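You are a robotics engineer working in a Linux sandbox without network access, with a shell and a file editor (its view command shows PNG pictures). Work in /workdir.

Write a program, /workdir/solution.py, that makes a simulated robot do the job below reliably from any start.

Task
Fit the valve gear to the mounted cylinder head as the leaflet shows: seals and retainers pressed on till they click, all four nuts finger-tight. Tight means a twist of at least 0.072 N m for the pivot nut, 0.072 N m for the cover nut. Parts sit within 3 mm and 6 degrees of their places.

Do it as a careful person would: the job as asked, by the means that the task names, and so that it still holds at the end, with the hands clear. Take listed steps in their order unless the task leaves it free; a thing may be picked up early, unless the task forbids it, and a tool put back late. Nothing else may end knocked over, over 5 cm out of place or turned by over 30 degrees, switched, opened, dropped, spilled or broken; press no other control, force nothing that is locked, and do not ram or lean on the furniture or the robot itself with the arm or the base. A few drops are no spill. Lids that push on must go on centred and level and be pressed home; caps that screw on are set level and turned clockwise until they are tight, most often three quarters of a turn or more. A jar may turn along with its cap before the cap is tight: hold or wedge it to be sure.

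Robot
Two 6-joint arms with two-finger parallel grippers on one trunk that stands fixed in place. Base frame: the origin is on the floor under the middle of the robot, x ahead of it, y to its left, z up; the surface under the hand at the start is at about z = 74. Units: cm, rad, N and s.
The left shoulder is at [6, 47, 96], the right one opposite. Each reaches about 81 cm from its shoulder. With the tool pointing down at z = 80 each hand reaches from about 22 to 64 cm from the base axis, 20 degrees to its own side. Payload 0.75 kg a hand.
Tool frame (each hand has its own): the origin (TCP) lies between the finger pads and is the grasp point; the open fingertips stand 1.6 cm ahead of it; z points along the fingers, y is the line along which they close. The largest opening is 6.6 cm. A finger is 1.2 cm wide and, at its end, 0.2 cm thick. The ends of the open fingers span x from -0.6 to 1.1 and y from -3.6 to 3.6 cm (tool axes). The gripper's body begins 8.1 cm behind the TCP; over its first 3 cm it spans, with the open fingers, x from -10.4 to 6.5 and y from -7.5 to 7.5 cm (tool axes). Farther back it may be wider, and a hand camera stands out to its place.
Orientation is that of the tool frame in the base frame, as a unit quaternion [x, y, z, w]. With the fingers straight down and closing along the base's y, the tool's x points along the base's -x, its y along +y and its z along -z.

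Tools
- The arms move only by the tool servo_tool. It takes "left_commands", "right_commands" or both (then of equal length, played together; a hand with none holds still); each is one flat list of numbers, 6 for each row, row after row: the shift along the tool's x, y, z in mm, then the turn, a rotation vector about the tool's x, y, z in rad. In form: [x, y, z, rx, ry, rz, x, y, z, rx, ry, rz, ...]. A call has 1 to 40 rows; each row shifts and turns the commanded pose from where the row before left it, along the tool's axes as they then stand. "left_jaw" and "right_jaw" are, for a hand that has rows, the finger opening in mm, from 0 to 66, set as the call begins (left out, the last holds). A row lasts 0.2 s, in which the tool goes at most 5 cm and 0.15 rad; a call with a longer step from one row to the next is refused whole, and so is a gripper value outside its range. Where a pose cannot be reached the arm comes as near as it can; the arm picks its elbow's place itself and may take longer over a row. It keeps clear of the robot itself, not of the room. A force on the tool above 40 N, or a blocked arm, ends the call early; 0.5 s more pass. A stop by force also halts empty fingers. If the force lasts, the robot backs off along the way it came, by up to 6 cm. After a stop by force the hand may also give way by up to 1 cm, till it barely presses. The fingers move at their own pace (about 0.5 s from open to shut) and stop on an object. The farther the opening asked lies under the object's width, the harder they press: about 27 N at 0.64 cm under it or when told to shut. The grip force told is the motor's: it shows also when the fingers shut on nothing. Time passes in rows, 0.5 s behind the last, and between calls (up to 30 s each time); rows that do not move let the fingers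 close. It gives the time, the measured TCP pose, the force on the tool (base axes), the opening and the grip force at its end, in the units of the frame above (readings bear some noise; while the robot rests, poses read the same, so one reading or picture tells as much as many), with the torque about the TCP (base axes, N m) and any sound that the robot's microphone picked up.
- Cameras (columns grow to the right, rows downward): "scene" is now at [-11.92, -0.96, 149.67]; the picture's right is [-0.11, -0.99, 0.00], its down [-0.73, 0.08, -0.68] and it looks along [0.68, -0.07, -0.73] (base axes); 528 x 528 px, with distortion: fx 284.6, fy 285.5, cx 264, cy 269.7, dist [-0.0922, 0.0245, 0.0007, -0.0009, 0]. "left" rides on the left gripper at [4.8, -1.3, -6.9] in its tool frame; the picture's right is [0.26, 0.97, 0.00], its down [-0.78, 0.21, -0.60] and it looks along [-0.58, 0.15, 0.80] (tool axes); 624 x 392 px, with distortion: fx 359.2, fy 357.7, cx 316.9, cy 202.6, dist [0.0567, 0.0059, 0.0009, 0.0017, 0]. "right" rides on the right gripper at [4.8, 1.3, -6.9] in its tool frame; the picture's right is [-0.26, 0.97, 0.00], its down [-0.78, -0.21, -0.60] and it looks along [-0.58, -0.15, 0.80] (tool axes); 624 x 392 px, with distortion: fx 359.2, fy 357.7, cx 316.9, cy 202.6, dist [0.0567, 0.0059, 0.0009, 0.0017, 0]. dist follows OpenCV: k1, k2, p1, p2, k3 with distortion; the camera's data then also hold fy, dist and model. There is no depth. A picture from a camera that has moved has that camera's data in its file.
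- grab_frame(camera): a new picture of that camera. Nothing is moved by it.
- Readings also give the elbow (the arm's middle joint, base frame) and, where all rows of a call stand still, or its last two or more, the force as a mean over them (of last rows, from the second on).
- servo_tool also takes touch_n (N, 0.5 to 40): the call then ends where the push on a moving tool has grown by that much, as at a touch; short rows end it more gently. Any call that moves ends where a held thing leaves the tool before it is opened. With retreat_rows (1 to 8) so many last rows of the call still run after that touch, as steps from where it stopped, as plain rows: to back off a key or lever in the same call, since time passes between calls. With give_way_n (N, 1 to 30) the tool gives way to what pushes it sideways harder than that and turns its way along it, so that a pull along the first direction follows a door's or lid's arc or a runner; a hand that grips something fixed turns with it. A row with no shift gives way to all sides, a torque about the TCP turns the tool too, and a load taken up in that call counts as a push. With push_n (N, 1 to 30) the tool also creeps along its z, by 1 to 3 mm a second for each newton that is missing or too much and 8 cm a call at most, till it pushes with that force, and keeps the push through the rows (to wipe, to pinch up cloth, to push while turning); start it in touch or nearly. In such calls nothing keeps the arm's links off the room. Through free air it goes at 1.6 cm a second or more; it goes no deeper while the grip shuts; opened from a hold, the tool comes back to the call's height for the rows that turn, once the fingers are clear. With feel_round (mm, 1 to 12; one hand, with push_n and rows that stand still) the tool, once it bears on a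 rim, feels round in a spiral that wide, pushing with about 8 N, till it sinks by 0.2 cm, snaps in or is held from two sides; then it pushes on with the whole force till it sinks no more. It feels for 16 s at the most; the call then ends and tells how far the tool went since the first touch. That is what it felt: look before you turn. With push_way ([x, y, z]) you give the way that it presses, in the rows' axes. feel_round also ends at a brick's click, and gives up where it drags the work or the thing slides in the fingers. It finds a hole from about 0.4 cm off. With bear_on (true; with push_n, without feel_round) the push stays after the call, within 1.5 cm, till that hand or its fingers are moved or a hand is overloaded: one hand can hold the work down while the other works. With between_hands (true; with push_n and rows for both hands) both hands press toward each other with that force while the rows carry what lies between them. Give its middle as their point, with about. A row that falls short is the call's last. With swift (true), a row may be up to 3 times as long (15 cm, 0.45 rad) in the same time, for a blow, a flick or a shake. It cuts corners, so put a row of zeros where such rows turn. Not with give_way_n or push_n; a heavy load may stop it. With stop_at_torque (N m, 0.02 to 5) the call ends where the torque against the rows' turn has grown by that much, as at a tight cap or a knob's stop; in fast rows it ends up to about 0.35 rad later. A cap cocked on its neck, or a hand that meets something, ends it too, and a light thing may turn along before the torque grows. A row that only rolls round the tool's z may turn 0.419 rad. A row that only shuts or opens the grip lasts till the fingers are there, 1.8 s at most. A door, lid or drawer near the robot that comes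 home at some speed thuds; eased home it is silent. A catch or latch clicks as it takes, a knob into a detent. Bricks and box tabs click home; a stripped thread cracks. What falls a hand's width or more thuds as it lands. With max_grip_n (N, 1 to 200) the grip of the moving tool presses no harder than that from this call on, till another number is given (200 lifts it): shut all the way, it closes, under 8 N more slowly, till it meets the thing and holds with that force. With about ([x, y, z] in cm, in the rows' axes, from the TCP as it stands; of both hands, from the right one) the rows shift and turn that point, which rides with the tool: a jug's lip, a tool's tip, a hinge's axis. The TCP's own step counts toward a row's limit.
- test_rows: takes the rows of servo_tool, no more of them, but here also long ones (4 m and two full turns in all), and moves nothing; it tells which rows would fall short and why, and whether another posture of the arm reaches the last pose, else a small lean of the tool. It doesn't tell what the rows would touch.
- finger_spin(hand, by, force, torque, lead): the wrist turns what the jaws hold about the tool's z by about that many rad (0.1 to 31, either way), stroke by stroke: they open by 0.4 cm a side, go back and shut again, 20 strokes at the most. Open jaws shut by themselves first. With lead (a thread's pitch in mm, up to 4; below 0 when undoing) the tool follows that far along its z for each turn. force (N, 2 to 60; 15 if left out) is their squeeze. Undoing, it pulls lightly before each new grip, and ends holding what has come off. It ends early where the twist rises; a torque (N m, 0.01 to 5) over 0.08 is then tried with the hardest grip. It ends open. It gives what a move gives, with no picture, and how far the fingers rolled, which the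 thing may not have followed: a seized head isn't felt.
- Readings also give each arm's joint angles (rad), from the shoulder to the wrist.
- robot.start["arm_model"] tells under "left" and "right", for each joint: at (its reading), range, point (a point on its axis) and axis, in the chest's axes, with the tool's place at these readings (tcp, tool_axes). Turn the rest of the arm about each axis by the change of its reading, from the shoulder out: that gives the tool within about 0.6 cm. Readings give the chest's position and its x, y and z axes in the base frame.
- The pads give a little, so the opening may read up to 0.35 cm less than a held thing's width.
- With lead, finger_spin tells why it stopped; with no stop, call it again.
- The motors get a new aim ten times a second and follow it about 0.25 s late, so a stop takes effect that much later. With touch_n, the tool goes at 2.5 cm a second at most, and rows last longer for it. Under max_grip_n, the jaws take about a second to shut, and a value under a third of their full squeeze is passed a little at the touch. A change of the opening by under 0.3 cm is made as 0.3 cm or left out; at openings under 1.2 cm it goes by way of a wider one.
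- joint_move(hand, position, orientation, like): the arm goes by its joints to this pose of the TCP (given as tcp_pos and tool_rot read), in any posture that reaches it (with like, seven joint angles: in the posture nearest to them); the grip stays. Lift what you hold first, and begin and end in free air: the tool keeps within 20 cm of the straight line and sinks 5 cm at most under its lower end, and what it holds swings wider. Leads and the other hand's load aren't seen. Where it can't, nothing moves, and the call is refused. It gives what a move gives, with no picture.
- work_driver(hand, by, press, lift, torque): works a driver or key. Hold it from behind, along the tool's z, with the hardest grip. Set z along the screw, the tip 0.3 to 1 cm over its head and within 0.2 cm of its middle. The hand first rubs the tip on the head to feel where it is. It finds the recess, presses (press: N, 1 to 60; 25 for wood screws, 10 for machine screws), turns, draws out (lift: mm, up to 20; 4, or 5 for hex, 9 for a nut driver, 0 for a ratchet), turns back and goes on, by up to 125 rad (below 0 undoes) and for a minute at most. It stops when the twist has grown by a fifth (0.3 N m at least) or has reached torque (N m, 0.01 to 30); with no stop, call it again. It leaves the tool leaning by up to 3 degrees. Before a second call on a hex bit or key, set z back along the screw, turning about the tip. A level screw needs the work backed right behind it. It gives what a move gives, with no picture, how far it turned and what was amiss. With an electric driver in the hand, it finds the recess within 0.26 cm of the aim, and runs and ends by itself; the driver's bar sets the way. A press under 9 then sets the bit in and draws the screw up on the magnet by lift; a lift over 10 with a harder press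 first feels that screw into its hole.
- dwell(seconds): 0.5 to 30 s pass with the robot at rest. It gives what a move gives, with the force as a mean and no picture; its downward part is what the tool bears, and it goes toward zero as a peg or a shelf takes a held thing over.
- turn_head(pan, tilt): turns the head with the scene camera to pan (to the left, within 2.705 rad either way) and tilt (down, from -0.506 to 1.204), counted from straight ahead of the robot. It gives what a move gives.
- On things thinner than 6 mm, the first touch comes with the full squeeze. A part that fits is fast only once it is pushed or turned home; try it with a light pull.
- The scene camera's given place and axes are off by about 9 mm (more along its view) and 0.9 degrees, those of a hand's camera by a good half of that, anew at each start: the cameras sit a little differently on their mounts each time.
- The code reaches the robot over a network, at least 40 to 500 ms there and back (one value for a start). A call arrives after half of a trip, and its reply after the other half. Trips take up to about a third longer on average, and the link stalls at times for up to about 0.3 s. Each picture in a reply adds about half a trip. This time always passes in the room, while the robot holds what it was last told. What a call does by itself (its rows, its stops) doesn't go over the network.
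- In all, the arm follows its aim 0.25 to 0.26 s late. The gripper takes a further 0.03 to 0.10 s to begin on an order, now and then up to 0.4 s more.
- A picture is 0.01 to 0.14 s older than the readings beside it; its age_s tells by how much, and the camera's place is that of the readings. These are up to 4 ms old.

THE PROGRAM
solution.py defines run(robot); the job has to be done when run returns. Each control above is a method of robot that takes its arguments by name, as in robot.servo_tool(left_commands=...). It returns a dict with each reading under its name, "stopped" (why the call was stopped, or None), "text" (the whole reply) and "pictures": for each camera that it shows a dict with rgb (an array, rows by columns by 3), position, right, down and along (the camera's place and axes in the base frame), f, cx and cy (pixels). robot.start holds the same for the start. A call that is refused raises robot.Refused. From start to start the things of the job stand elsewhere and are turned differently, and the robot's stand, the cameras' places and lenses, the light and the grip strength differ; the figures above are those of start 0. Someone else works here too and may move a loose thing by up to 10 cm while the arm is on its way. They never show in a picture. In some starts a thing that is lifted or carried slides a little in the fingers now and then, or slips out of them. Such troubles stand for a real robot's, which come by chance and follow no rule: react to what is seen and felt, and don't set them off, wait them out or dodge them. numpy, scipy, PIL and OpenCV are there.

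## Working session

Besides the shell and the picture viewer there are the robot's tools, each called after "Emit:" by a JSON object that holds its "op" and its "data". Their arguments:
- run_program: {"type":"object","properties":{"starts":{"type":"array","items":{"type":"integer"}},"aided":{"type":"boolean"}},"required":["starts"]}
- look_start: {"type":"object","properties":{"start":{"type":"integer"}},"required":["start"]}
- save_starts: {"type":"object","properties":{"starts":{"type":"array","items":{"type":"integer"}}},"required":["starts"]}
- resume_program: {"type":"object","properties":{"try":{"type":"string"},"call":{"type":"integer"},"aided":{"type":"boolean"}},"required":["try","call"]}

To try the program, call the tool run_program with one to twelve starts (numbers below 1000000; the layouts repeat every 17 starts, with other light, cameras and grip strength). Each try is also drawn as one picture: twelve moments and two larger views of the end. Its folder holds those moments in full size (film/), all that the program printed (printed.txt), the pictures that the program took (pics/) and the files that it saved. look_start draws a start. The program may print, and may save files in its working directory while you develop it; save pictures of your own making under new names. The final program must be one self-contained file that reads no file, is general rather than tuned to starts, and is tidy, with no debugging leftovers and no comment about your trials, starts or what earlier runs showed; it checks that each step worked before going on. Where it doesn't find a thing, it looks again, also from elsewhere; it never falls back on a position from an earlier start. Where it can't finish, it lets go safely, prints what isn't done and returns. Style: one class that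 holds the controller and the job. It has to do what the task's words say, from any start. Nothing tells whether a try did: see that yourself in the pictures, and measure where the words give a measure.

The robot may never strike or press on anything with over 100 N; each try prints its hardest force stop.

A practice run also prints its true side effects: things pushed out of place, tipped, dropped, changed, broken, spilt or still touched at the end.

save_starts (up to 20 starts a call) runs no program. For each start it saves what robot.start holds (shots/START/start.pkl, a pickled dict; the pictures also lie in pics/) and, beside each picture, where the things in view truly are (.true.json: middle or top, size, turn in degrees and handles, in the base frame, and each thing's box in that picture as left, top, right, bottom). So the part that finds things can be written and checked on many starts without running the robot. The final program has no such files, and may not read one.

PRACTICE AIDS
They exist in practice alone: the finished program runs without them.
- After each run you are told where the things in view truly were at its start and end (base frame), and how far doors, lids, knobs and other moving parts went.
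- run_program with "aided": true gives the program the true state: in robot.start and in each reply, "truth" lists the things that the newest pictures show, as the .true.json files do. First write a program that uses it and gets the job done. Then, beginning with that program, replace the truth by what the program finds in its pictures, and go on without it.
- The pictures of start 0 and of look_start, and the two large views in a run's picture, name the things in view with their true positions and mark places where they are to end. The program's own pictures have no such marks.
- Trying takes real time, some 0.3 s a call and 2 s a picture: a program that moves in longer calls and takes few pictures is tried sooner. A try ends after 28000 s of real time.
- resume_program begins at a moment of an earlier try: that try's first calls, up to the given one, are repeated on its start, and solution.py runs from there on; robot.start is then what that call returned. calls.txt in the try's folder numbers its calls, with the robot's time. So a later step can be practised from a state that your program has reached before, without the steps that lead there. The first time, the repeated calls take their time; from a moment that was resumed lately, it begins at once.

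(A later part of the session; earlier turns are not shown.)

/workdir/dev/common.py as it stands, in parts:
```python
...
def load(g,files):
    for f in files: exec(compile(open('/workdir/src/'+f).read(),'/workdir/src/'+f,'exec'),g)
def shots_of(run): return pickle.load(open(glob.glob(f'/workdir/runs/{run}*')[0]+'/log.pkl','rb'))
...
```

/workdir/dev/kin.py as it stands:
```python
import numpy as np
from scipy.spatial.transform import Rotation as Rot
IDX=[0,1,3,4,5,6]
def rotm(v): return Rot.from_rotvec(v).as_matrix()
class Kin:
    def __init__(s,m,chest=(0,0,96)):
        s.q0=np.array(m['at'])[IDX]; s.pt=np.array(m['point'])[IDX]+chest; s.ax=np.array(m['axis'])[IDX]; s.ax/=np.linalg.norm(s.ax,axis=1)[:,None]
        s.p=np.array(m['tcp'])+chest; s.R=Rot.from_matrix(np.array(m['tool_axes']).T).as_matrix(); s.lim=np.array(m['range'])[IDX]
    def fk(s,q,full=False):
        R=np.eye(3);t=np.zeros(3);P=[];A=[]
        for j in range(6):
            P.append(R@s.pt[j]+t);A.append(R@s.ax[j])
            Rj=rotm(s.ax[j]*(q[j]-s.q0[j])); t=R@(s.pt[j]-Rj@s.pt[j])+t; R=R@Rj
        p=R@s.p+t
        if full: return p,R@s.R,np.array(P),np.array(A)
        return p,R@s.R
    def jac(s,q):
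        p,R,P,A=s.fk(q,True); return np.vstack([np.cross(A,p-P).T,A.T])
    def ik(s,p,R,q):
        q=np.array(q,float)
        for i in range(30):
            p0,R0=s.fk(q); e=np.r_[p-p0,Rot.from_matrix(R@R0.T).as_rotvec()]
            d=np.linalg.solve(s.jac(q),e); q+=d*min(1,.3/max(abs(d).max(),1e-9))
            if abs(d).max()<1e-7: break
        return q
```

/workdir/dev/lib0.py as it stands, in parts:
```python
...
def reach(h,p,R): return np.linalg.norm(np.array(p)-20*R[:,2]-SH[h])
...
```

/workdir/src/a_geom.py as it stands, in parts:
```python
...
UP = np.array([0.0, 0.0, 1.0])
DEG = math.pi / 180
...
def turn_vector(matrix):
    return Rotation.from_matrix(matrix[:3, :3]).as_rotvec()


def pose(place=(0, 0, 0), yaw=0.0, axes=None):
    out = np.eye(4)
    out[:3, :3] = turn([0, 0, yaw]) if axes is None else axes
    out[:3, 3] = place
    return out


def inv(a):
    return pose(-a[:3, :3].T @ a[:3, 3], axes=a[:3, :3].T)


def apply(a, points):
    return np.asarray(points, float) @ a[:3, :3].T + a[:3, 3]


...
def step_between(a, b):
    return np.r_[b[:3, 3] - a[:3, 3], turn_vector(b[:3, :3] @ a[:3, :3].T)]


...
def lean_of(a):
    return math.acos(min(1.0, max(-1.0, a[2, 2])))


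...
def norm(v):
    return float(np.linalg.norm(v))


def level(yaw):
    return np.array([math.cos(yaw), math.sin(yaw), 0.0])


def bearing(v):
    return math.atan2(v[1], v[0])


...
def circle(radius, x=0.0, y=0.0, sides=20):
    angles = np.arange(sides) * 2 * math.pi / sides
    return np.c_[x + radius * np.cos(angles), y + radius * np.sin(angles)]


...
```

View /workdir/dev/a.png

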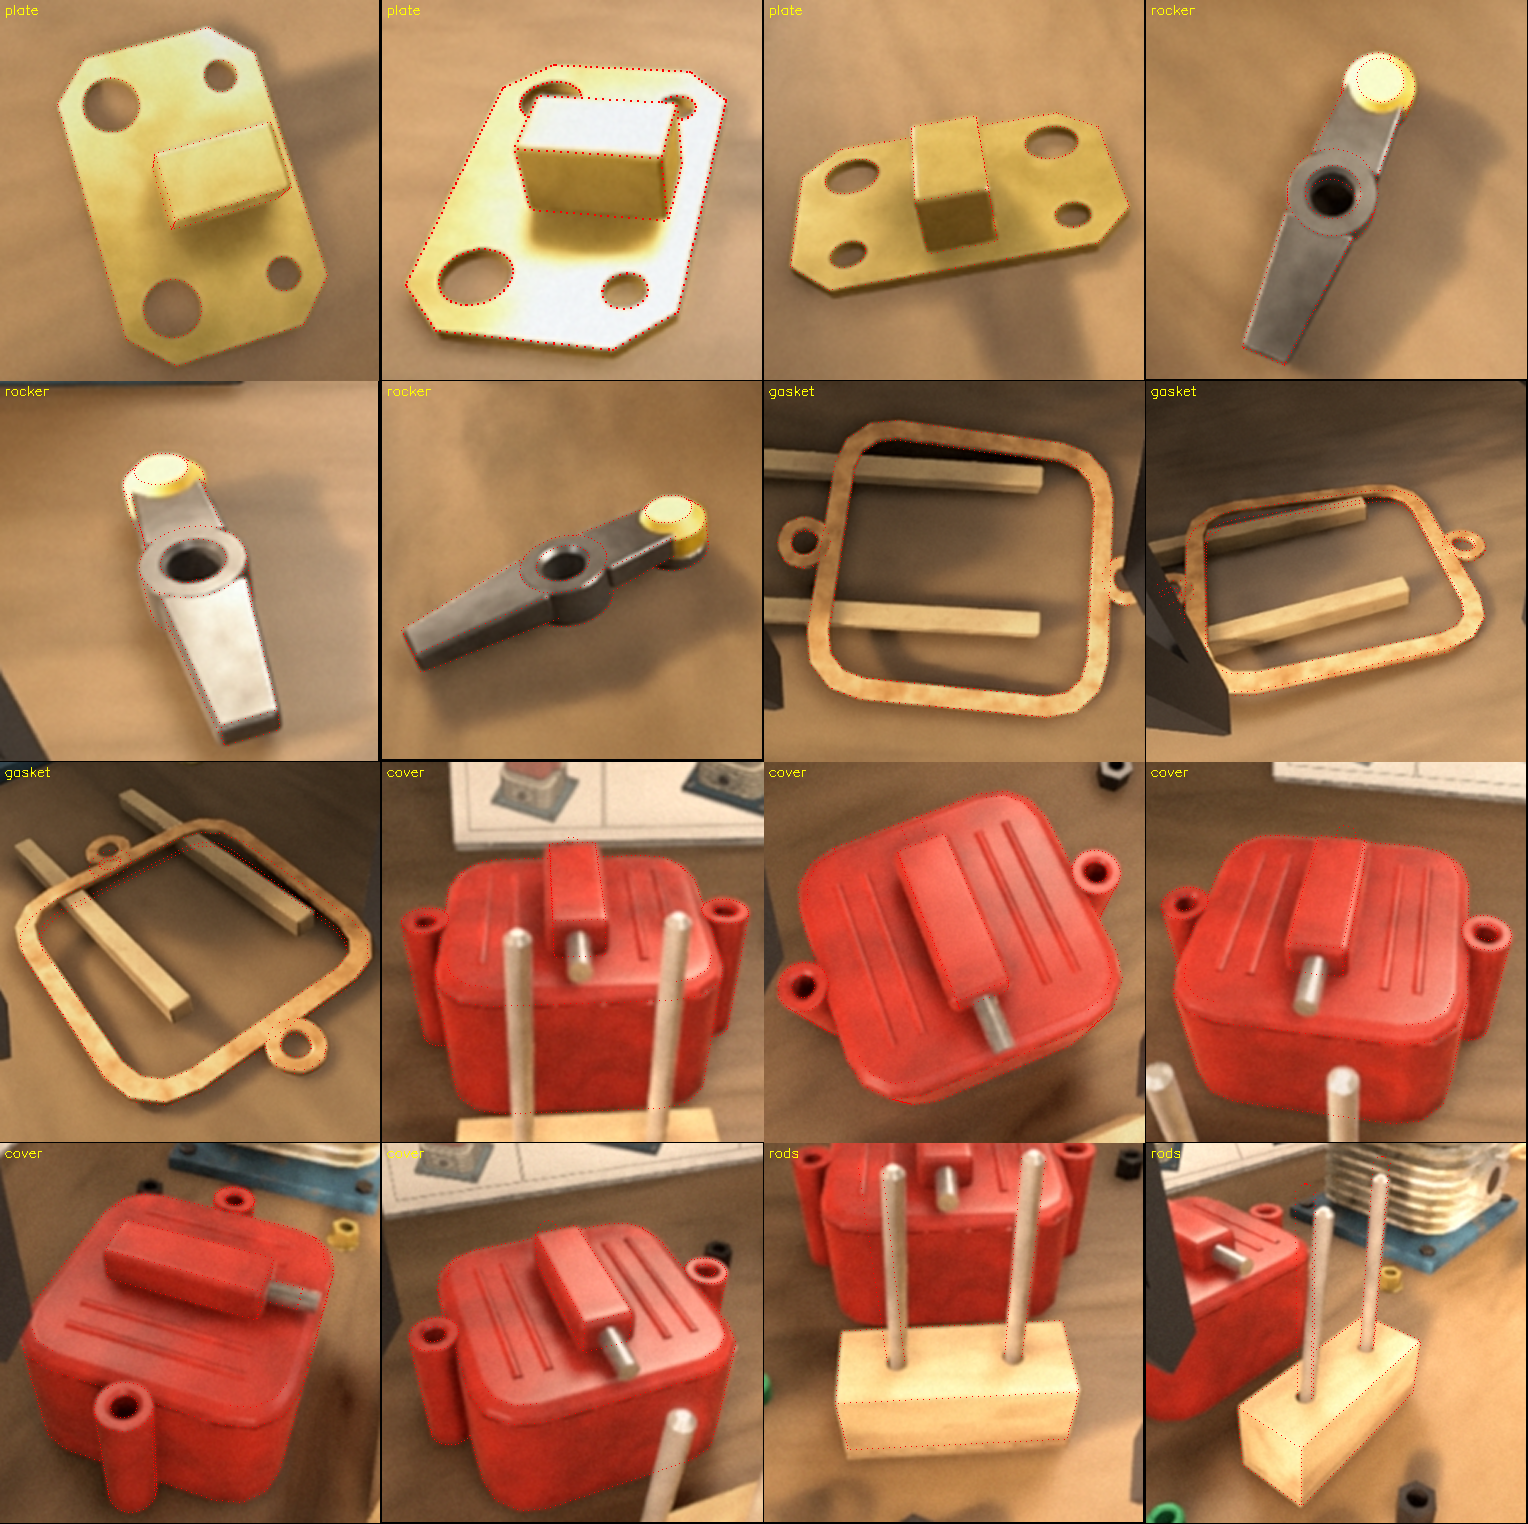

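```bash
cd /workdir && python dev/partfit.py retainer seal pnut cnut; python - <<'EOF'
import re
t=open('/workdir/dev/layouts.txt').read().split('== start ')[1:]
import numpy as np
for s in t:
    n=s.split()[0]; rods=[list(map(float,m)) for m in re.findall(r'push rod \[([-\d.]+), ([-\d.]+)',s)]
    cov=re.findall(r'rocker cover \[([-\d.]+), ([-\d.]+).*?\] \[.*?\] ([-\d.]+)',s); gas=re.findall(r'gasket \[([-\d.]+), ([-\d.]+), ([-\d.]+)\] \[.*?\] ([-\d.]+) (\d+)',s)
    if len(rods)==2:
        h=np.mean(rods,0)+[9.5,-22]; print(n,h,'L %.1f R %.1f'%(np.linalg.norm(h-[6,47]),np.linalg.norm(h-[6,-47])),cov,gas)
    else: print(n,rods,cov,gas)
EOF
```

```text
retainer 0.85 [ 23.89 -36.52  73.9 ] -1
retainer 0.8 [ 23.85 -36.45  73.64] -1
retainer 0.78 [ 23.85 -36.51  73.59] -1
rms 0.48 n 151 z0=0.481 r=0.302 R2=0.800?
seal 0.86 [36.09 26.91 73.59] -1
seal 0.8 [36.1  26.95 73.57] 0
seal 0.8 [37.14 27.35 72.87] 2
seal 0.85 [36.43 26.59 73.23] -3
seal 0.83 [36.48 27.49 73.08] -1
rms 0.46 n 139 r=0.344
pnut 0.83 [29.47 20.68 73.85] 3
pnut 0.9 [29.61 20.75 73.96] 4
pnut 0.89 [29.8  20.83 73.51] 6
pnut 0.87 [29.3  20.55 73.91] 0
rms 0.33 n 178 h=1.196 r=0.406
cnut 0.78 [ 55.32 -15.63  73.57] 32
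cnut 0.77 [ 55.11 -15.95  74.11] 32
rms 0.36 n 117 R=0.762 z=0.020 h=0.905 r=0.410
0 [45. -3.] L 63.4 R 58.8 [('45.6', '18.8', '89.0')] [('47.6', '-27.0', '74.6', '-92.0', '4')]
1 [50. 22.] L 50.6 R 81.8 [('58.9', '55.0', '114.0')] [('53.8', '4.4', '74.6', '-90.0', '4')]
2 [55.  2.] L 66.5 R 69.3 [('55.2', '30.9', '113.0')] [('57.5', '-20.3', '74.8', '-90.0', '7')]
3 [55.  7.] L 63.3 R 72.9 [('60.5', '37.1', '82.0')] [('57.9', '-8.9', '74.6', '-88.0', '4')]
4 [50.  7.] L 59.5 R 69.7 [('57.7', '36.1', '-26.0')] [('56.0', '-9.4', '74.6', '-88.0', '4')]
5 [45. -8.] L 67.4 R 55.2 [('51.0', '21.9', '98.0')] [('54.2', '-30.1', '74.6', '-79.0', '5')]
6 [50. 22.] L 50.6 R 81.8 [('56.7', '52.5', '-77.0')] [('58.1', '0.6', '74.7', '-92.0', '7')]
7 [50. -8.] L 70.4 R 58.8 [('56.1', '16.6', '155.0')] [('53.0', '-29.3', '74.9', '-86.0', '0')]
8 [50.  2.] L 62.9 R 65.9 [('52.7', '30.1', '173.0')] [('53.7', '-14.7', '74.6', '-97.0', '4')]
9 [55. -3.] L 70.0 R 65.9 [('62.2', '10.8', '21.0')] [('58.6', '-20.8', '74.6', '-95.0', '4')]
10 [55. -8.] L 73.7 R 62.6 [('64.4', '15.8', '-7.0')] [('58.3', '-27.9', '74.9', '-91.0', '0')]
11 [45.  2.] L 59.5 R 62.6 [('52.7', '21.9', '-2.0')] [('48.2', '-18.5', '74.9', '-90.0', '0')]
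12 [45.  2.] L 59.5 R 62.6 [('53.1', '17.1', '85.0')] [('48.1', '-18.7', '74.9', '-94.0', '0')]
13 [50.  7.] L 59.5 R 69.7 [('55.2', '21.6', '-173.0')] [('53.5', '-12.4', '74.9', '-92.0', '0')]
14 [ 50. -18.] L 78.5 R 52.7 [('55.0', '6.9', '168.0')] [('56.3', '-41.3', '74.6', '-87.0', '4')]
15 [50. 22.] L 50.6 R 81.8 [('58.1', '50.9', '-116.0')] [('52.9', '1.0', '74.9', '-90.0', '0')]
16 [55. -3.] L 70.0 R 65.9 [('59.3', '17.0', '13.0')] [('58.1', '-25.2', '74.6', '-92.0', '4')]
```

View /workdir/dev/a.png

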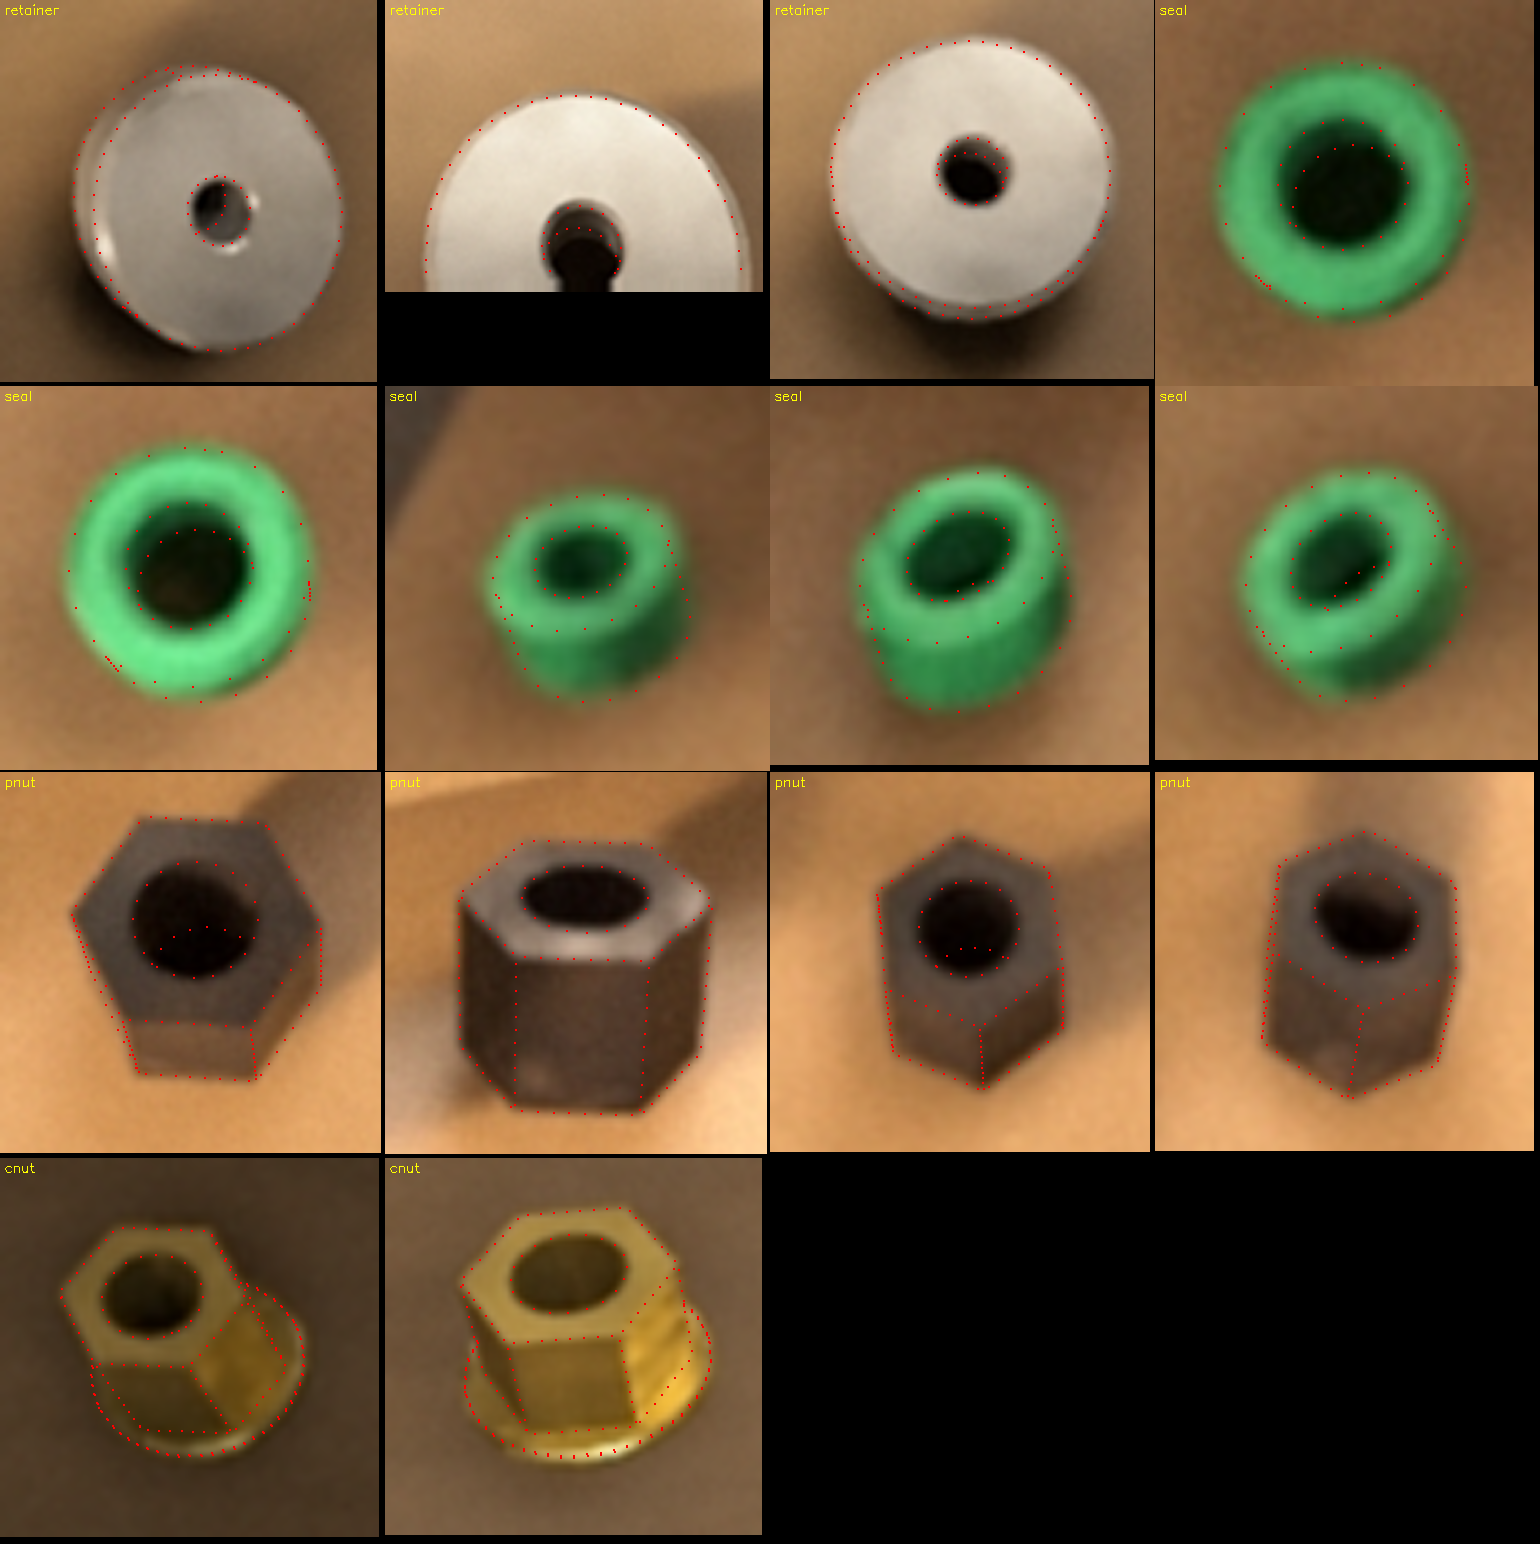

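```bash
cd /workdir && cat > dev/k1.py <<'EOF'
import sys; sys.path.insert(0,'/workdir/dev')
from common import *
load(globals(),['a_geom.py'])
from kin import *
np.set_printoptions(precision=3,suppress=True,linewidth=200)
st=pickle.load(open('shots/0/start.pkl','rb'))
print([k for k in st])
for h in('left','right'):
    print(h,st['arm_model'][h])
    K=Kin(st['arm_model'][h]); E=[]
    for run in('004','005'):
        log,_=shots_of(run)
        for name,kw,r in log:
            if 'clock' not in r: continue
            q=np.array(r[h+'_joint angles'])[IDX]; p,R=K.fk(q)
            E.append(step_between(pose(p,axes=R),pose(r[h+'_tcp_pos'],axes=Rotation.from_quat(r[h+'_tool_rot']).as_matrix())))
    E=np.array(E); print(E.mean(0),E.std(0),np.abs(E).max(0))
    p,R,P,A=K.fk(np.zeros(6),True); print(p,R,P,A)
print(log[5][2]['text']); print({k:v for k,v in log[5][2].items() if k!='text'})
EOF
python dev/k1.py
```

```text
['stopped', 'text', 'clock', 'left_tcp_pos', 'left_tool_rot', 'left_contact_force', 'left_wrist_torque', 'left_grip_width', 'left_finger_force', 'left_joint angles', 'left_elbow', 'right_tcp_pos', 'right_tool_rot', 'right_contact_force', 'right_wrist_torque', 'right_grip_width', 'right_finger_force', 'right_joint angles', 'right_elbow', 'chest position', 'chest axes', 'head pan, tilt', 'pictures', 'arm_model']
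left {'at': [1.05558, 0.30875, 0.0, 1.09101, -0.00017, 1.75318, 1.0547], 'range': [[-3.05433, 3.05433], [-1.81514, 1.22173], [0.0, 0.0], [0.03491, 3.10669], [-3.05433, 3.05433], [-1.8326, 2.19911], [-3.05433, 3.05433]], 'point': [[6.0, 47.0, -4.81], [6.0, 47.0, 0.0], [6.0, 47.0, 0.0], [13.29, 34.13, 26.77], [23.0, 16.98, 30.17], [27.86, 8.41, 31.88], [27.8, 8.51, 21.4]], 'axis': [[0.0, 0.0, -1.0], [0.8701, 0.4928, 0.0], [0.0, 0.0, 0.0], [0.8701, 0.4928, 0.0], [-0.4856, 0.8575, -0.1702], [0.8701, 0.4928, 0.0002], [0.0055, -0.0101, 0.9999]], 'slides': [False, False, False, False, False, False, False], 'tcp': [27.76, 8.61, 11.9], 'tool_axes': [[-1.0, 0.0, 0.0047], [0.0, 1.0, 0.0101], [-0.0047, 0.0101, -0.9999]]}
[ 0.001 -0.002  0.006 -0.    -0.     0.   ] [0.02  0.023 0.025 0.001 0.001 0.001] [0.071 0.085 0.098 0.002 0.003 0.003]
[ 11.94   47.002 175.979] [[ 1.     0.001 -0.001]
 [-0.001  1.    -0.   ]
 [ 0.001  0.     1.   ]] [[  6.     47.     91.19 ]
 [  6.     47.     96.   ]
 [ 11.957  47.001 125.999]
 [ 11.961  46.998 145.998]
 [ 11.953  47.004 155.997]
 [ 11.951  46.999 166.478]] [[ 0.  0. -1.]
 [-0.  1.  0.]
 [-0.  1. -0.]
 [-0.  0. -1.]
 [-0.  1.  0.]
 [-0.  0. -1.]]
right {'at': [0.85347, -0.05637, 0.0, 1.34862, -0.00087, 1.85912, 0.85172], 'range': [[-3.05433, 3.05433], [-1.81514, 1.22173], [0.0, 0.0], [0.03491, 3.10669], [-3.05433, 3.05433], [-1.8326, 2.19911], [-3.05433, 3.05433]], 'point': [[6.0, -47.0, -4.8], [6.0, -47.0, 0.0], [6.0, -47.0, 0.0], [8.8, -43.79, 30.29], [21.44, -29.3, 35.79], [27.76, -22.06, 38.54], [27.7, -22.14, 28.06]], 'axis': [[0.0, 0.0, 1.0], [-0.7535, 0.6574, 0.0], [0.0, 0.0, 0.0], [-0.7535, 0.6574, 0.0], [0.6321, 0.7245, 0.2749], [-0.7533, 0.6576, -0.0009], [-0.0058, -0.0079, -1.0]], 'slides': [False, False, False, False, False, False,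 False], 'tcp': [27.65, -22.22, 18.56], 'tool_axes': [[-1.0, -0.0005, 0.005], [-0.0006, 1.0, -0.0079], [-0.005, -0.0079, -1.0]]}
[-0.002  0.     0.001 -0.     0.    -0.   ] [0.027 0.024 0.033 0.001 0.001 0.001] [0.075 0.082 0.114 0.003 0.003 0.003]
[ 11.949 -47.004 175.978] [[ 1.    -0.001 -0.001]
 [ 0.001  1.     0.   ]
 [ 0.001 -0.     1.   ]] [[  6.    -47.     91.2  ]
 [  6.    -47.     96.   ]
 [ 11.959 -47.    126.002]
 [ 11.958 -46.998 146.001]
 [ 11.957 -47.001 155.998]
 [ 11.954 -46.999 166.478]] [[ 0.  0.  1.]
 [ 0.  1.  0.]
 [ 0.  1.  0.]
 [ 0. -0.  1.]
 [ 0.  1.  0.]
 [-0.  0.  1.]]
clock: 10.7
left_tcp_pos: [25.18, 34.86, 109.99]
left_tool_rot: [-0.002, 1.0, -0.002, -0.003]
left_contact_force: [2.8, -1.2, 1.9]
left_wrist_torque: [-0.05, -0.1, 0.02]
left_grip_width: 6.59
left_finger_force: 0.0
left_joint angles: [0.559, -0.426, 0.0, 1.857, 0.007, 1.714, 0.562]
left_elbow: [0.09, 50.7, 125.8]
right_tcp_pos: [27.95, -34.41, 77.94]
right_tool_rot: [-0.259, 0.963, 0.024, 0.067]
right_contact_force: [4.8, 3.0, -3.9]
right_wrist_torque: [-0.09, 0.12, 0.02]
right_grip_width: 6.59
right_finger_force: 0.0
right_joint angles: [0.51, 0.134, 0.0, 2.574, 0.051, 0.293, -0.065]
right_elbow: [14.69, -42.21, 124.9]
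right joints allow a turn about the tool's z of: [3.142, -2.967]
chest position: [0.01, -0.03, 96.0]
chest axes: [[1.0, 0.0, 0.0], [0.0, 1.0, 0.0], [0.0, 0.0, 1.0]]
head pan, tilt: [-0.108, 0.822]
{'stopped': None, 'clock': 10.7, 'left_tcp_pos': [25.18, 34.86, 109.99], 'left_tool_rot': [-0.002, 1.0, -0.002, -0.003], 'left_contact_force': [2.8, -1.2, 1.9], 'left_wrist_torque': [-0.05, -0.1, 0.02], 'left_grip_width': 6.59, 'left_finger_force': 0.0, 'left_joint angles': [0.559, -0.426, 0.0, 1.857, 0.007, 1.714, 0.562], 'left_elbow': [0.09, 50.7, 125.8], 'right_tcp_pos': [27.95, -34.41, 77.94], 'right_tool_rot': [-0.259, 0.963, 0.024, 0.067], 'right_contact_force': [4.8, 3.0, -3.9], 'right_wrist_torque': [-0.09, 0.12, 0.02], 'right_grip_width': 6.59, 'right_finger_force': 0.0, 'right_joint angles': [0.51, 0.134, 0.0, 2.574, 0.051, 0.293, -0.065], 'right_elbow': [14.69, -42.21, 124.9], "right joints allow a turn about the tool's z of": [3.142, -2.967], 'chest position': [0.01, -0.03, 96.0], 'chest axes': [[1.0, 0.0, 0.0], [0.0, 1.0, 0.0], [0.0, 0.0, 1.0]], 'head pan, tilt': [-0.108, 0.822], 'truth': [{'name': 'valve spring', 'centre': [29.8, 29.0, 75.5], 'size': [2.3, 2.3, 3.0], 'yaw': 35.0, 'tilt': 0, 'foot_top_z': [74.0, 77.0]}, {'name': 'push rod', 'centre': [35.5, 21.0, 79.8], 'size': [0.6, 0.6, 10.9], 'yaw': -90.0, 'tilt': 0, 'foot_top_z': [74.4, 85.3]}, {'name': 'rocker arm', 'centre': [25.1, -30.4, 74.5], 'size': [1.7, 6.3, 1.0], 'yaw': 128.0, 'tilt': 0, 'foot_top_z': [74.0, 75.0]}, {'name': 'valve spring', 'centre': [39.3, -17.7, 75.5], 'size': [2.3, 2.3, 3.0], 'yaw': -2.0, 'tilt': 0, 'foot_top_z': [74.0, 77.0]}, {'name': 'push rod', 'centre': [35.5, 17.0, 79.8], 'size': [0.6, 0.6, 10.9], 'yaw': -90.0, 'tilt': 0, 'foot_top_z': [74.4, 85.3]}, {'name': 'rocker arm', 'centre':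 [32.1, -10.5, 74.5], 'size': [1.7, 6.3, 1.0], 'yaw': -69.0, 'tilt': 0, 'foot_top_z': [74.0, 75.0]}, {'name': 'guide plate', 'centre': [32.9, -32.7, 74.8], 'size': [6.6, 4.3, 1.6], 'yaw': 180.0, 'tilt': 0, 'foot_top_z': [74.0, 75.6]}, {'name': 'cork gasket', 'centre': [47.6, -27.0, 74.6], 'size': [13.2, 10.0, 0.2], 'yaw': -92.0, 'tilt': 4, 'foot_top_z': [74.0, 75.2]}, {'name': 'rocker cover', 'centre': [45.6, 18.8, 77.5], 'size': [13.2, 10.0, 7.0], 'yaw': 89.0, 'tilt': 0, 'foot_top_z': [74.0, 81.0]}, {'name': 'stem seal', 'centre': [36.9, 26.8, 74.4], 'size': [1.3, 1.3, 0.9], 'yaw': 13.0, 'tilt': 0, 'foot_top_z': [74.0, 74.9]}, {'name': 'spring retainer', 'centre': [30.5, 2.7, 74.4], 'size': [2.4, 2.4, 0.9], 'yaw': -173.0, 'tilt': 0, 'foot_top_z': [74.0, 74.9]}, {'name': 'spring retainer', 'centre': [24.7, -36.7, 74.4], 'size': [2.4, 2.4, 0.9], 'yaw': -62.0, 'tilt': 0, 'foot_top_z': [74.0, 74.9]}, {'name': 'pivot nut', 'centre': [51.7, 8.1, 74.6], 'size': [1.4, 1.6, 1.2], 'yaw': 44.0, 'tilt': 0, 'foot_top_z': [74.0, 75.2]}, {'name': 'pivot nut', 'centre': [30.3, 20.6, 74.6], 'size': [1.4, 1.6, 1.2], 'yaw': -176.0, 'tilt': 0, 'foot_top_z': [74.0, 75.2]}, {'name': 'cover nut', 'centre': [40.4, 7.4, 74.5], 'size': [1.8, 1.8, 1.0], 'yaw': 50.0, 'tilt': 0, 'foot_top_z': [74.0, 75.0]}, {'name': 'orange banded socket', 'centre': [26.3, -55.5, 75.5], 'size': [2.1, 2.1, 3.0], 'yaw': -90.0, 'tilt': 0, 'foot_top_z': [74.0, 77.0]}]}
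```

```bash
cd /workdir && cat > src/d_arm.py <<'EOF'


# -------------------------------------------------------------------------- kinematics

JOINTS = [0, 1, 3, 4, 5, 6]


def about_y(angle):
    c, s = math.cos(angle), math.sin(angle)
    return np.array([[c, 0, s], [0, 1, 0], [-s, 0, c]])


def about_z(angle):
    c, s = math.cos(angle), math.sin(angle)
    return np.array([[c, -s, 0], [s, c, 0], [0, 0, 1]])


def links_of(model, chest):
    """An arm's measures, from the robot's own model of it."""
    at, points = np.array(model["at"])[JOINTS], np.array(model["point"])[JOINTS] + chest
    side = np.sign(model["axis"][0][2])
    upper = about_y(-at[1]) @ about_z(-side * at[0]) @ (points[2] - points[1])
    return Record(shoulder=points[1], upper=upper * [1, 0, 1], fore=norm(points[4] - points[2]),
                  hand=norm(model["tcp"] + chest - points[4]), signs=np.array([side, 1, 1, side, 1, side]),
                  limits=np.array(model["range"])[JOINTS])


def forward(links, q, full=False):
    """The tool's pose at these joint angles; in full, also a point on each joint's axis, and the axes."""
    waist = about_z(q[0])
    fore = waist @ about_y(q[1] + q[2])
    rolled = fore @ about_z(q[3])
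    axes = rolled @ about_y(q[4]) @ about_z(q[5])
    elbow = links.shoulder + waist @ about_y(q[1]) @ links.upper
    wrist = elbow + fore[:, 2] * links.fore
    tool = pose(wrist + axes[:, 2] * links.hand, axes=axes)
    if not full:
        return tool
    return (tool, np.array([links.shoulder, links.shoulder, elbow, wrist, wrist, wrist]),
            np.array([UP, waist[:, 1], waist[:, 1], fore[:, 2], rolled[:, 1], axes[:, 2]]))


def jacobian_of(links, q):
    tool, points, axes = forward(links, q, True)
    return np.vstack([np.cross(axes, tool[:3, 3] - points).T, axes.T])


def inverse(links, tool, bend=1):
    """The joint angles for a tool pose, with the wrist bent this way, or None out of reach."""
    wrist = tool[:3, 3] - tool[:3, 2] * links.hand - links.shoulder
    upper, fore, distance = norm(links.upper), links.fore, norm(wrist)
    if not 12 < distance < upper + fore:
        return None
    crook = math.atan2(links.upper[0], links.upper[2])
    lift = math.acos((distance ** 2 + upper ** 2 - fore ** 2) / (2 * distance * upper))
    a, b = bearing(wrist), math.acos(wrist[2] / distance) - lift - crook
    c = math.acos((distance ** 2 - upper ** 2 - fore ** 2) / (2 * upper * fore)) + crook
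    rest = (about_z(a) @ about_y(b + c)).T @ tool[:3, :3]
    return np.array([a, b, c, math.atan2(bend * rest[1, 2], bend * rest[0, 2]), bend * lean_of(rest),
                     math.atan2(bend * rest[2, 1], -bend * rest[2, 0])])


def weight_on(links, q):
    """Roughly the torque (N m) that the arm's own weight puts on each joint."""
    tool, points, axes = forward(links, q, True)
    masses = [(0.8, (points[1] + points[2]) / 2, 2), (0.9, (points[2] + 2 * points[3]) / 3, 3),
              (0.9, apply(tool, [-1, 0, -10]), 6)]
    return sum(np.sum(axes * np.cross(middle - points, -0.098 * mass * UP), 1) * (np.arange(6) < count)
               for mass, middle, count in masses)


def tool_axes(heading, tilt, over):
    """The fingers down and tilted toward the heading, with the camera over them or under them."""
    return about_z(heading) @ about_y(math.pi - tilt) @ about_z(math.pi * over)
EOF
cat > dev/exp_fric.py <<'EOF'
import sys; sys.path.insert(0,'/workdir/dev')
from common import *
load(globals(),['a_geom.py','d_arm.py'])
def run(robot):
    r=robot.start; L={h:links_of(r['arm_model'][h],np.array(r['chest position'])) for h in('left','right')}
    def meas(h,r): return pose(r[h+'_tcp_pos'],axes=Rotation.from_quat(r[h+'_tool_rot']).as_matrix())
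    def qm(h,r):
        q=np.array(r[h+'_joint angles'])[JOINTS]*L[h].signs; w=np.r_[[100]*3,[700]*3]
        return q+np.linalg.lstsq(np.vstack([jacobian_of(L[h],q)*w[:,None],np.eye(6)*1500]),np.r_[step_between(forward(L[h],q),meas(h,r))*w,np.zeros(6)],rcond=None)[0]
    C={h:meas(h,r) for h in L}; Q={h:qm(h,r) for h in L}; log=[]
    def go(T,n,tag):
        kw={}
        for h in T:
            rows=[]
            for i in range(n):
                P=forward(L[h],Q[h]+(T[h]-Q[h])*(i+1)/n); d=inv(C[h])@P; rows+=list(d[:3,3]*10)+list(turn_vector(d)); C[h]=P
            Q[h]=T[h].copy(); kw[h+'_commands']=[float(x) for x in rows]
        r=robot.servo_tool(**kw); log.append((tag,{h:(Q[h].copy(),qm(h,r),r[h+'_contact_force'],r[h+'_wrist_torque']) for h in L},r['clock']))
        if r['stopped'] or 'commanded' in r['text']: print(tag,r['stopped'],r['text'][-300:])
    rng=np.random.default_rng(1)
    for k,(d,z,t) in enumerate([(35,90,0),(52,92,15),(65,96,32)]):
        T={}
        for h,s in(('left',1),('right',-1)):
            a=-s*.35; T[h]=inverse(L[h],pose(np.array([6,47*s,z])+level(a)*d,axes=tool_axes(a-s*.4,t*DEG,0)))
        go(T,20,'far')
        for i in range(14):
            go({h:T[h]+rng.uniform(-1,1,6)*np.array([2.5,3,3,3,3,3])*DEG for h in L},int(rng.choice([2,4,10])),'big')
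        go({h:T[h]-2*DEG for h in L},4,'big')
        for i in range(12): go({h:Q[h]+.4*DEG for h in L},1,'up')
        for i in range(12): go({h:Q[h]-.4*DEG for h in L},1,'down')
        go({h:Q[h] for h in L},5,'rest')
    pickle.dump((log,L),open('log.pkl','wb'))
EOF
cp dev/exp_fric.py solution.py
```

```text
(no output)
```

Emit:
{"op": "run_program", "data": {"starts": [0,2]}}

```text
start 0: the program ran to its end; ended at 181 s after 123 calls; force stops 0; side effects: none; picture: runs/006_start0/film.png
truly, at the start (base frame, cm): valve spring middle [29.8, 29.0, 75.5], turned 35.0 degrees; push rod middle [35.5, 21.0, 79.8], turned -90.0 degrees; rocker arm middle [25.1, -30.4, 74.5], turned 128.0 degrees; valve spring middle [39.3, -17.7, 75.5], turned -2.0 degrees; push rod middle [35.5, 17.0, 79.8], turned -90.0 degrees; rocker arm middle [32.1, -10.5, 74.5], turned -69.0 degrees; guide plate middle [32.9, -32.7, 74.8], turned 180.0 degrees; cork gasket middle [47.6, -27.0, 74.6], turned -92.0 degrees; rocker cover middle [45.6, 18.8, 77.5], turned 89.0 degrees; stem seal middle [36.9, 26.8, 74.4], turned 13.0 degrees; spring retainer middle [30.5, 2.7, 74.4], turned -173.0 degrees; spring retainer middle [24.7, -36.7, 74.4], turned -62.0 degrees; pivot nut middle [51.7, 8.1, 74.6], turned 44.0 degrees; pivot nut middle [30.3, 20.6, 74.6], turned -176.0 degrees; cover nut middle [55.9, -16.1, 74.5], turned -88.0 degrees; cover nut middle [40.4, 7.4, 74.5], turned 50.0 degrees
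truly, at the end (base frame, cm): valve spring middle [29.8, 29.0, 75.5], turned 35.0 degrees; push rod middle [35.5, 21.0, 79.8], turned -90.0 degrees; rocker arm middle [25.1, -30.4, 74.5], turned 128.0 degrees; valve spring middle [39.3, -17.7, 75.5], turned -2.0 degrees; push rod middle [35.5, 17.0, 79.8], turned -90.0 degrees; rocker arm middle [32.1, -10.5, 74.5], turned -69.0 degrees; guide plate middle [32.9, -32.7, 74.8], turned 180.0 degrees; cork gasket middle [47.6, -27.0, 74.6], turned -92.0 degrees; rocker cover middle [45.6, 18.8, 77.5], turned 89.0 degrees; stem seal middle [36.9, 26.8, 74.4], turned 13.0 degrees; spring retainer middle [30.5, 2.7, 74.4], turned -173.0 degrees; spring retainer middle [24.7, -36.7, 74.4], turned -62.0 degrees; pivot nut middle [51.7, 8.1, 74.6], turned 44.0 degrees; pivot nut middle [30.3, 20.6, 74.6], turned -176.0 degrees; cover nut middle [40.4, 7.4, 74.5], turned 50.0 degrees; valve gear leaflet middle [71.3, 3.8, 87.3], turned -93.0 degrees

start 2: the program ran to its end; ended at 188 s after 123 calls; force stops 0; side effects: none; picture: runs/006_start2/film.png
truly, at the start (base frame, cm): valve spring middle [42.4, 9.1, 75.5], turned -89.0 degrees; push rod middle [45.5, 26.0, 79.8], turned -90.0 degrees; rocker arm middle [37.8, 4.5, 74.5], turned -4.0 degrees; valve spring middle [41.9, -7.3, 75.5], turned 105.0 degrees; push rod middle [45.5, 22.0, 79.8], turned -90.0 degrees; rocker arm middle [51.4, -30.7, 74.5], turned -79.0 degrees; guide plate middle [41.8, -31.5, 74.8], turned 102.0 degrees; cork gasket middle [57.5, -20.3, 74.8], turned -90.0 degrees; rocker cover middle [55.2, 30.9, 77.5], turned 113.0 degrees; stem seal middle [44.3, 14.4, 74.4], turned -127.0 degrees; stem seal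 middle [45.9, -23.6, 74.4], turned -63.0 degrees; spring retainer middle [45.8, -17.8, 74.4], turned 3.0 degrees; spring retainer middle [50.0, 16.3, 74.4], turned -53.0 degrees; pivot nut middle [34.1, 22.8, 74.6], turned -113.0 degrees; pivot nut middle [55.4, 14.8, 74.6], turned -173.0 degrees; cover nut middle [48.1, -5.7, 74.5], turned 26.0 degrees
truly, at the end (base frame, cm): valve spring middle [42.4, 9.1, 75.5], turned -89.0 degrees; push rod middle [45.5, 26.0, 79.8], turned -90.0 degrees; rocker arm middle [37.8, 4.5, 74.5], turned -4.0 degrees; valve spring middle [41.9, -7.3, 75.5], turned 105.0 degrees; push rod middle [45.5, 22.0, 79.8], turned -90.0 degrees; rocker arm middle [51.4, -30.7, 74.5], turned -79.0 degrees; guide plate middle [41.8, -31.5, 74.8], turned 102.0 degrees; cork gasket middle [57.5, -20.3, 74.8], turned -90.0 degrees; rocker cover middle [55.2, 30.9, 77.5], turned 113.0 degrees; stem seal middle [44.3, 14.4, 74.4], turned -127.0 degrees; spring retainer middle [45.8, -17.8, 74.4], turned 3.0 degrees; spring retainer middle [50.0, 16.3, 74.4], turned -53.0 degrees; pivot nut middle [34.1, 22.8, 74.6], turned -113.0 degrees; pivot nut middle [55.4, 14.8, 74.6], turned -173.0 degrees; cover nut middle [36.0, 15.6, 74.5], turned -117.0 degrees; valve gear leaflet middle [83.3, 7.3, 87.3], turned -78.0 degrees
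```

```bash
cd /workdir && cat > dev/an_fric.py <<'EOF'
import sys; sys.path.insert(0,'/workdir/dev')
from common import *
load(globals(),['a_geom.py','d_arm.py'])
import cv2
rows=[]
for run in sys.argv[1:]:
  log,L=pickle.load(open(f'/workdir/runs/{run}/log.pkl','rb'))
  for h in L:
    C=np.array([l[1][h][0] for l in log]); Q=np.array([l[1][h][1] for l in log]); lag=np.degrees(C-Q); d=np.degrees(np.diff(Q,axis=0,prepend=Q[:1]))
    im=np.full((260,6*300,3),255,np.uint8)
    for j in range(6):
        for y in(-2,-1,0,1,2): cv2.line(im,(j*300,int(130-y*45)),(j*300+290,int(130-y*45)),(200,200,200))
        for i in range(len(lag)):
            col=(0,0,255) if d[i,j]>.08 else (255,0,0) if d[i,j]<-.08 else (0,160,0)
            cv2.circle(im,(int(j*300+5+i*2.3),int(130-lag[i,j]*45)),2,col,-1)
    cv2.putText(im,run+h,(4,14),0,.5,(0,0,0),1); rows.append(im)
    if h=='left': print(np.array([weight_on(L[h],q) for q in Q[[1,42,83]]]))
cv2.imwrite('dev/a.png',np.vstack(rows))
EOF
python dev/an_fric.py 006_start0 006_start2
```

```text
[[ 0.    6.09  3.88  0.02  0.09  0.  ]
 [ 0.    8.47  4.54  0.11  0.3   0.  ]
 [ 0.   10.48  4.88  0.27  0.44 -0.  ]]
[[ 0.    6.1   3.87  0.01  0.09  0.  ]
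 [ 0.    8.47  4.53  0.11  0.3   0.  ]
 [ 0.   10.53  4.87  0.26  0.44 -0.  ]]
```

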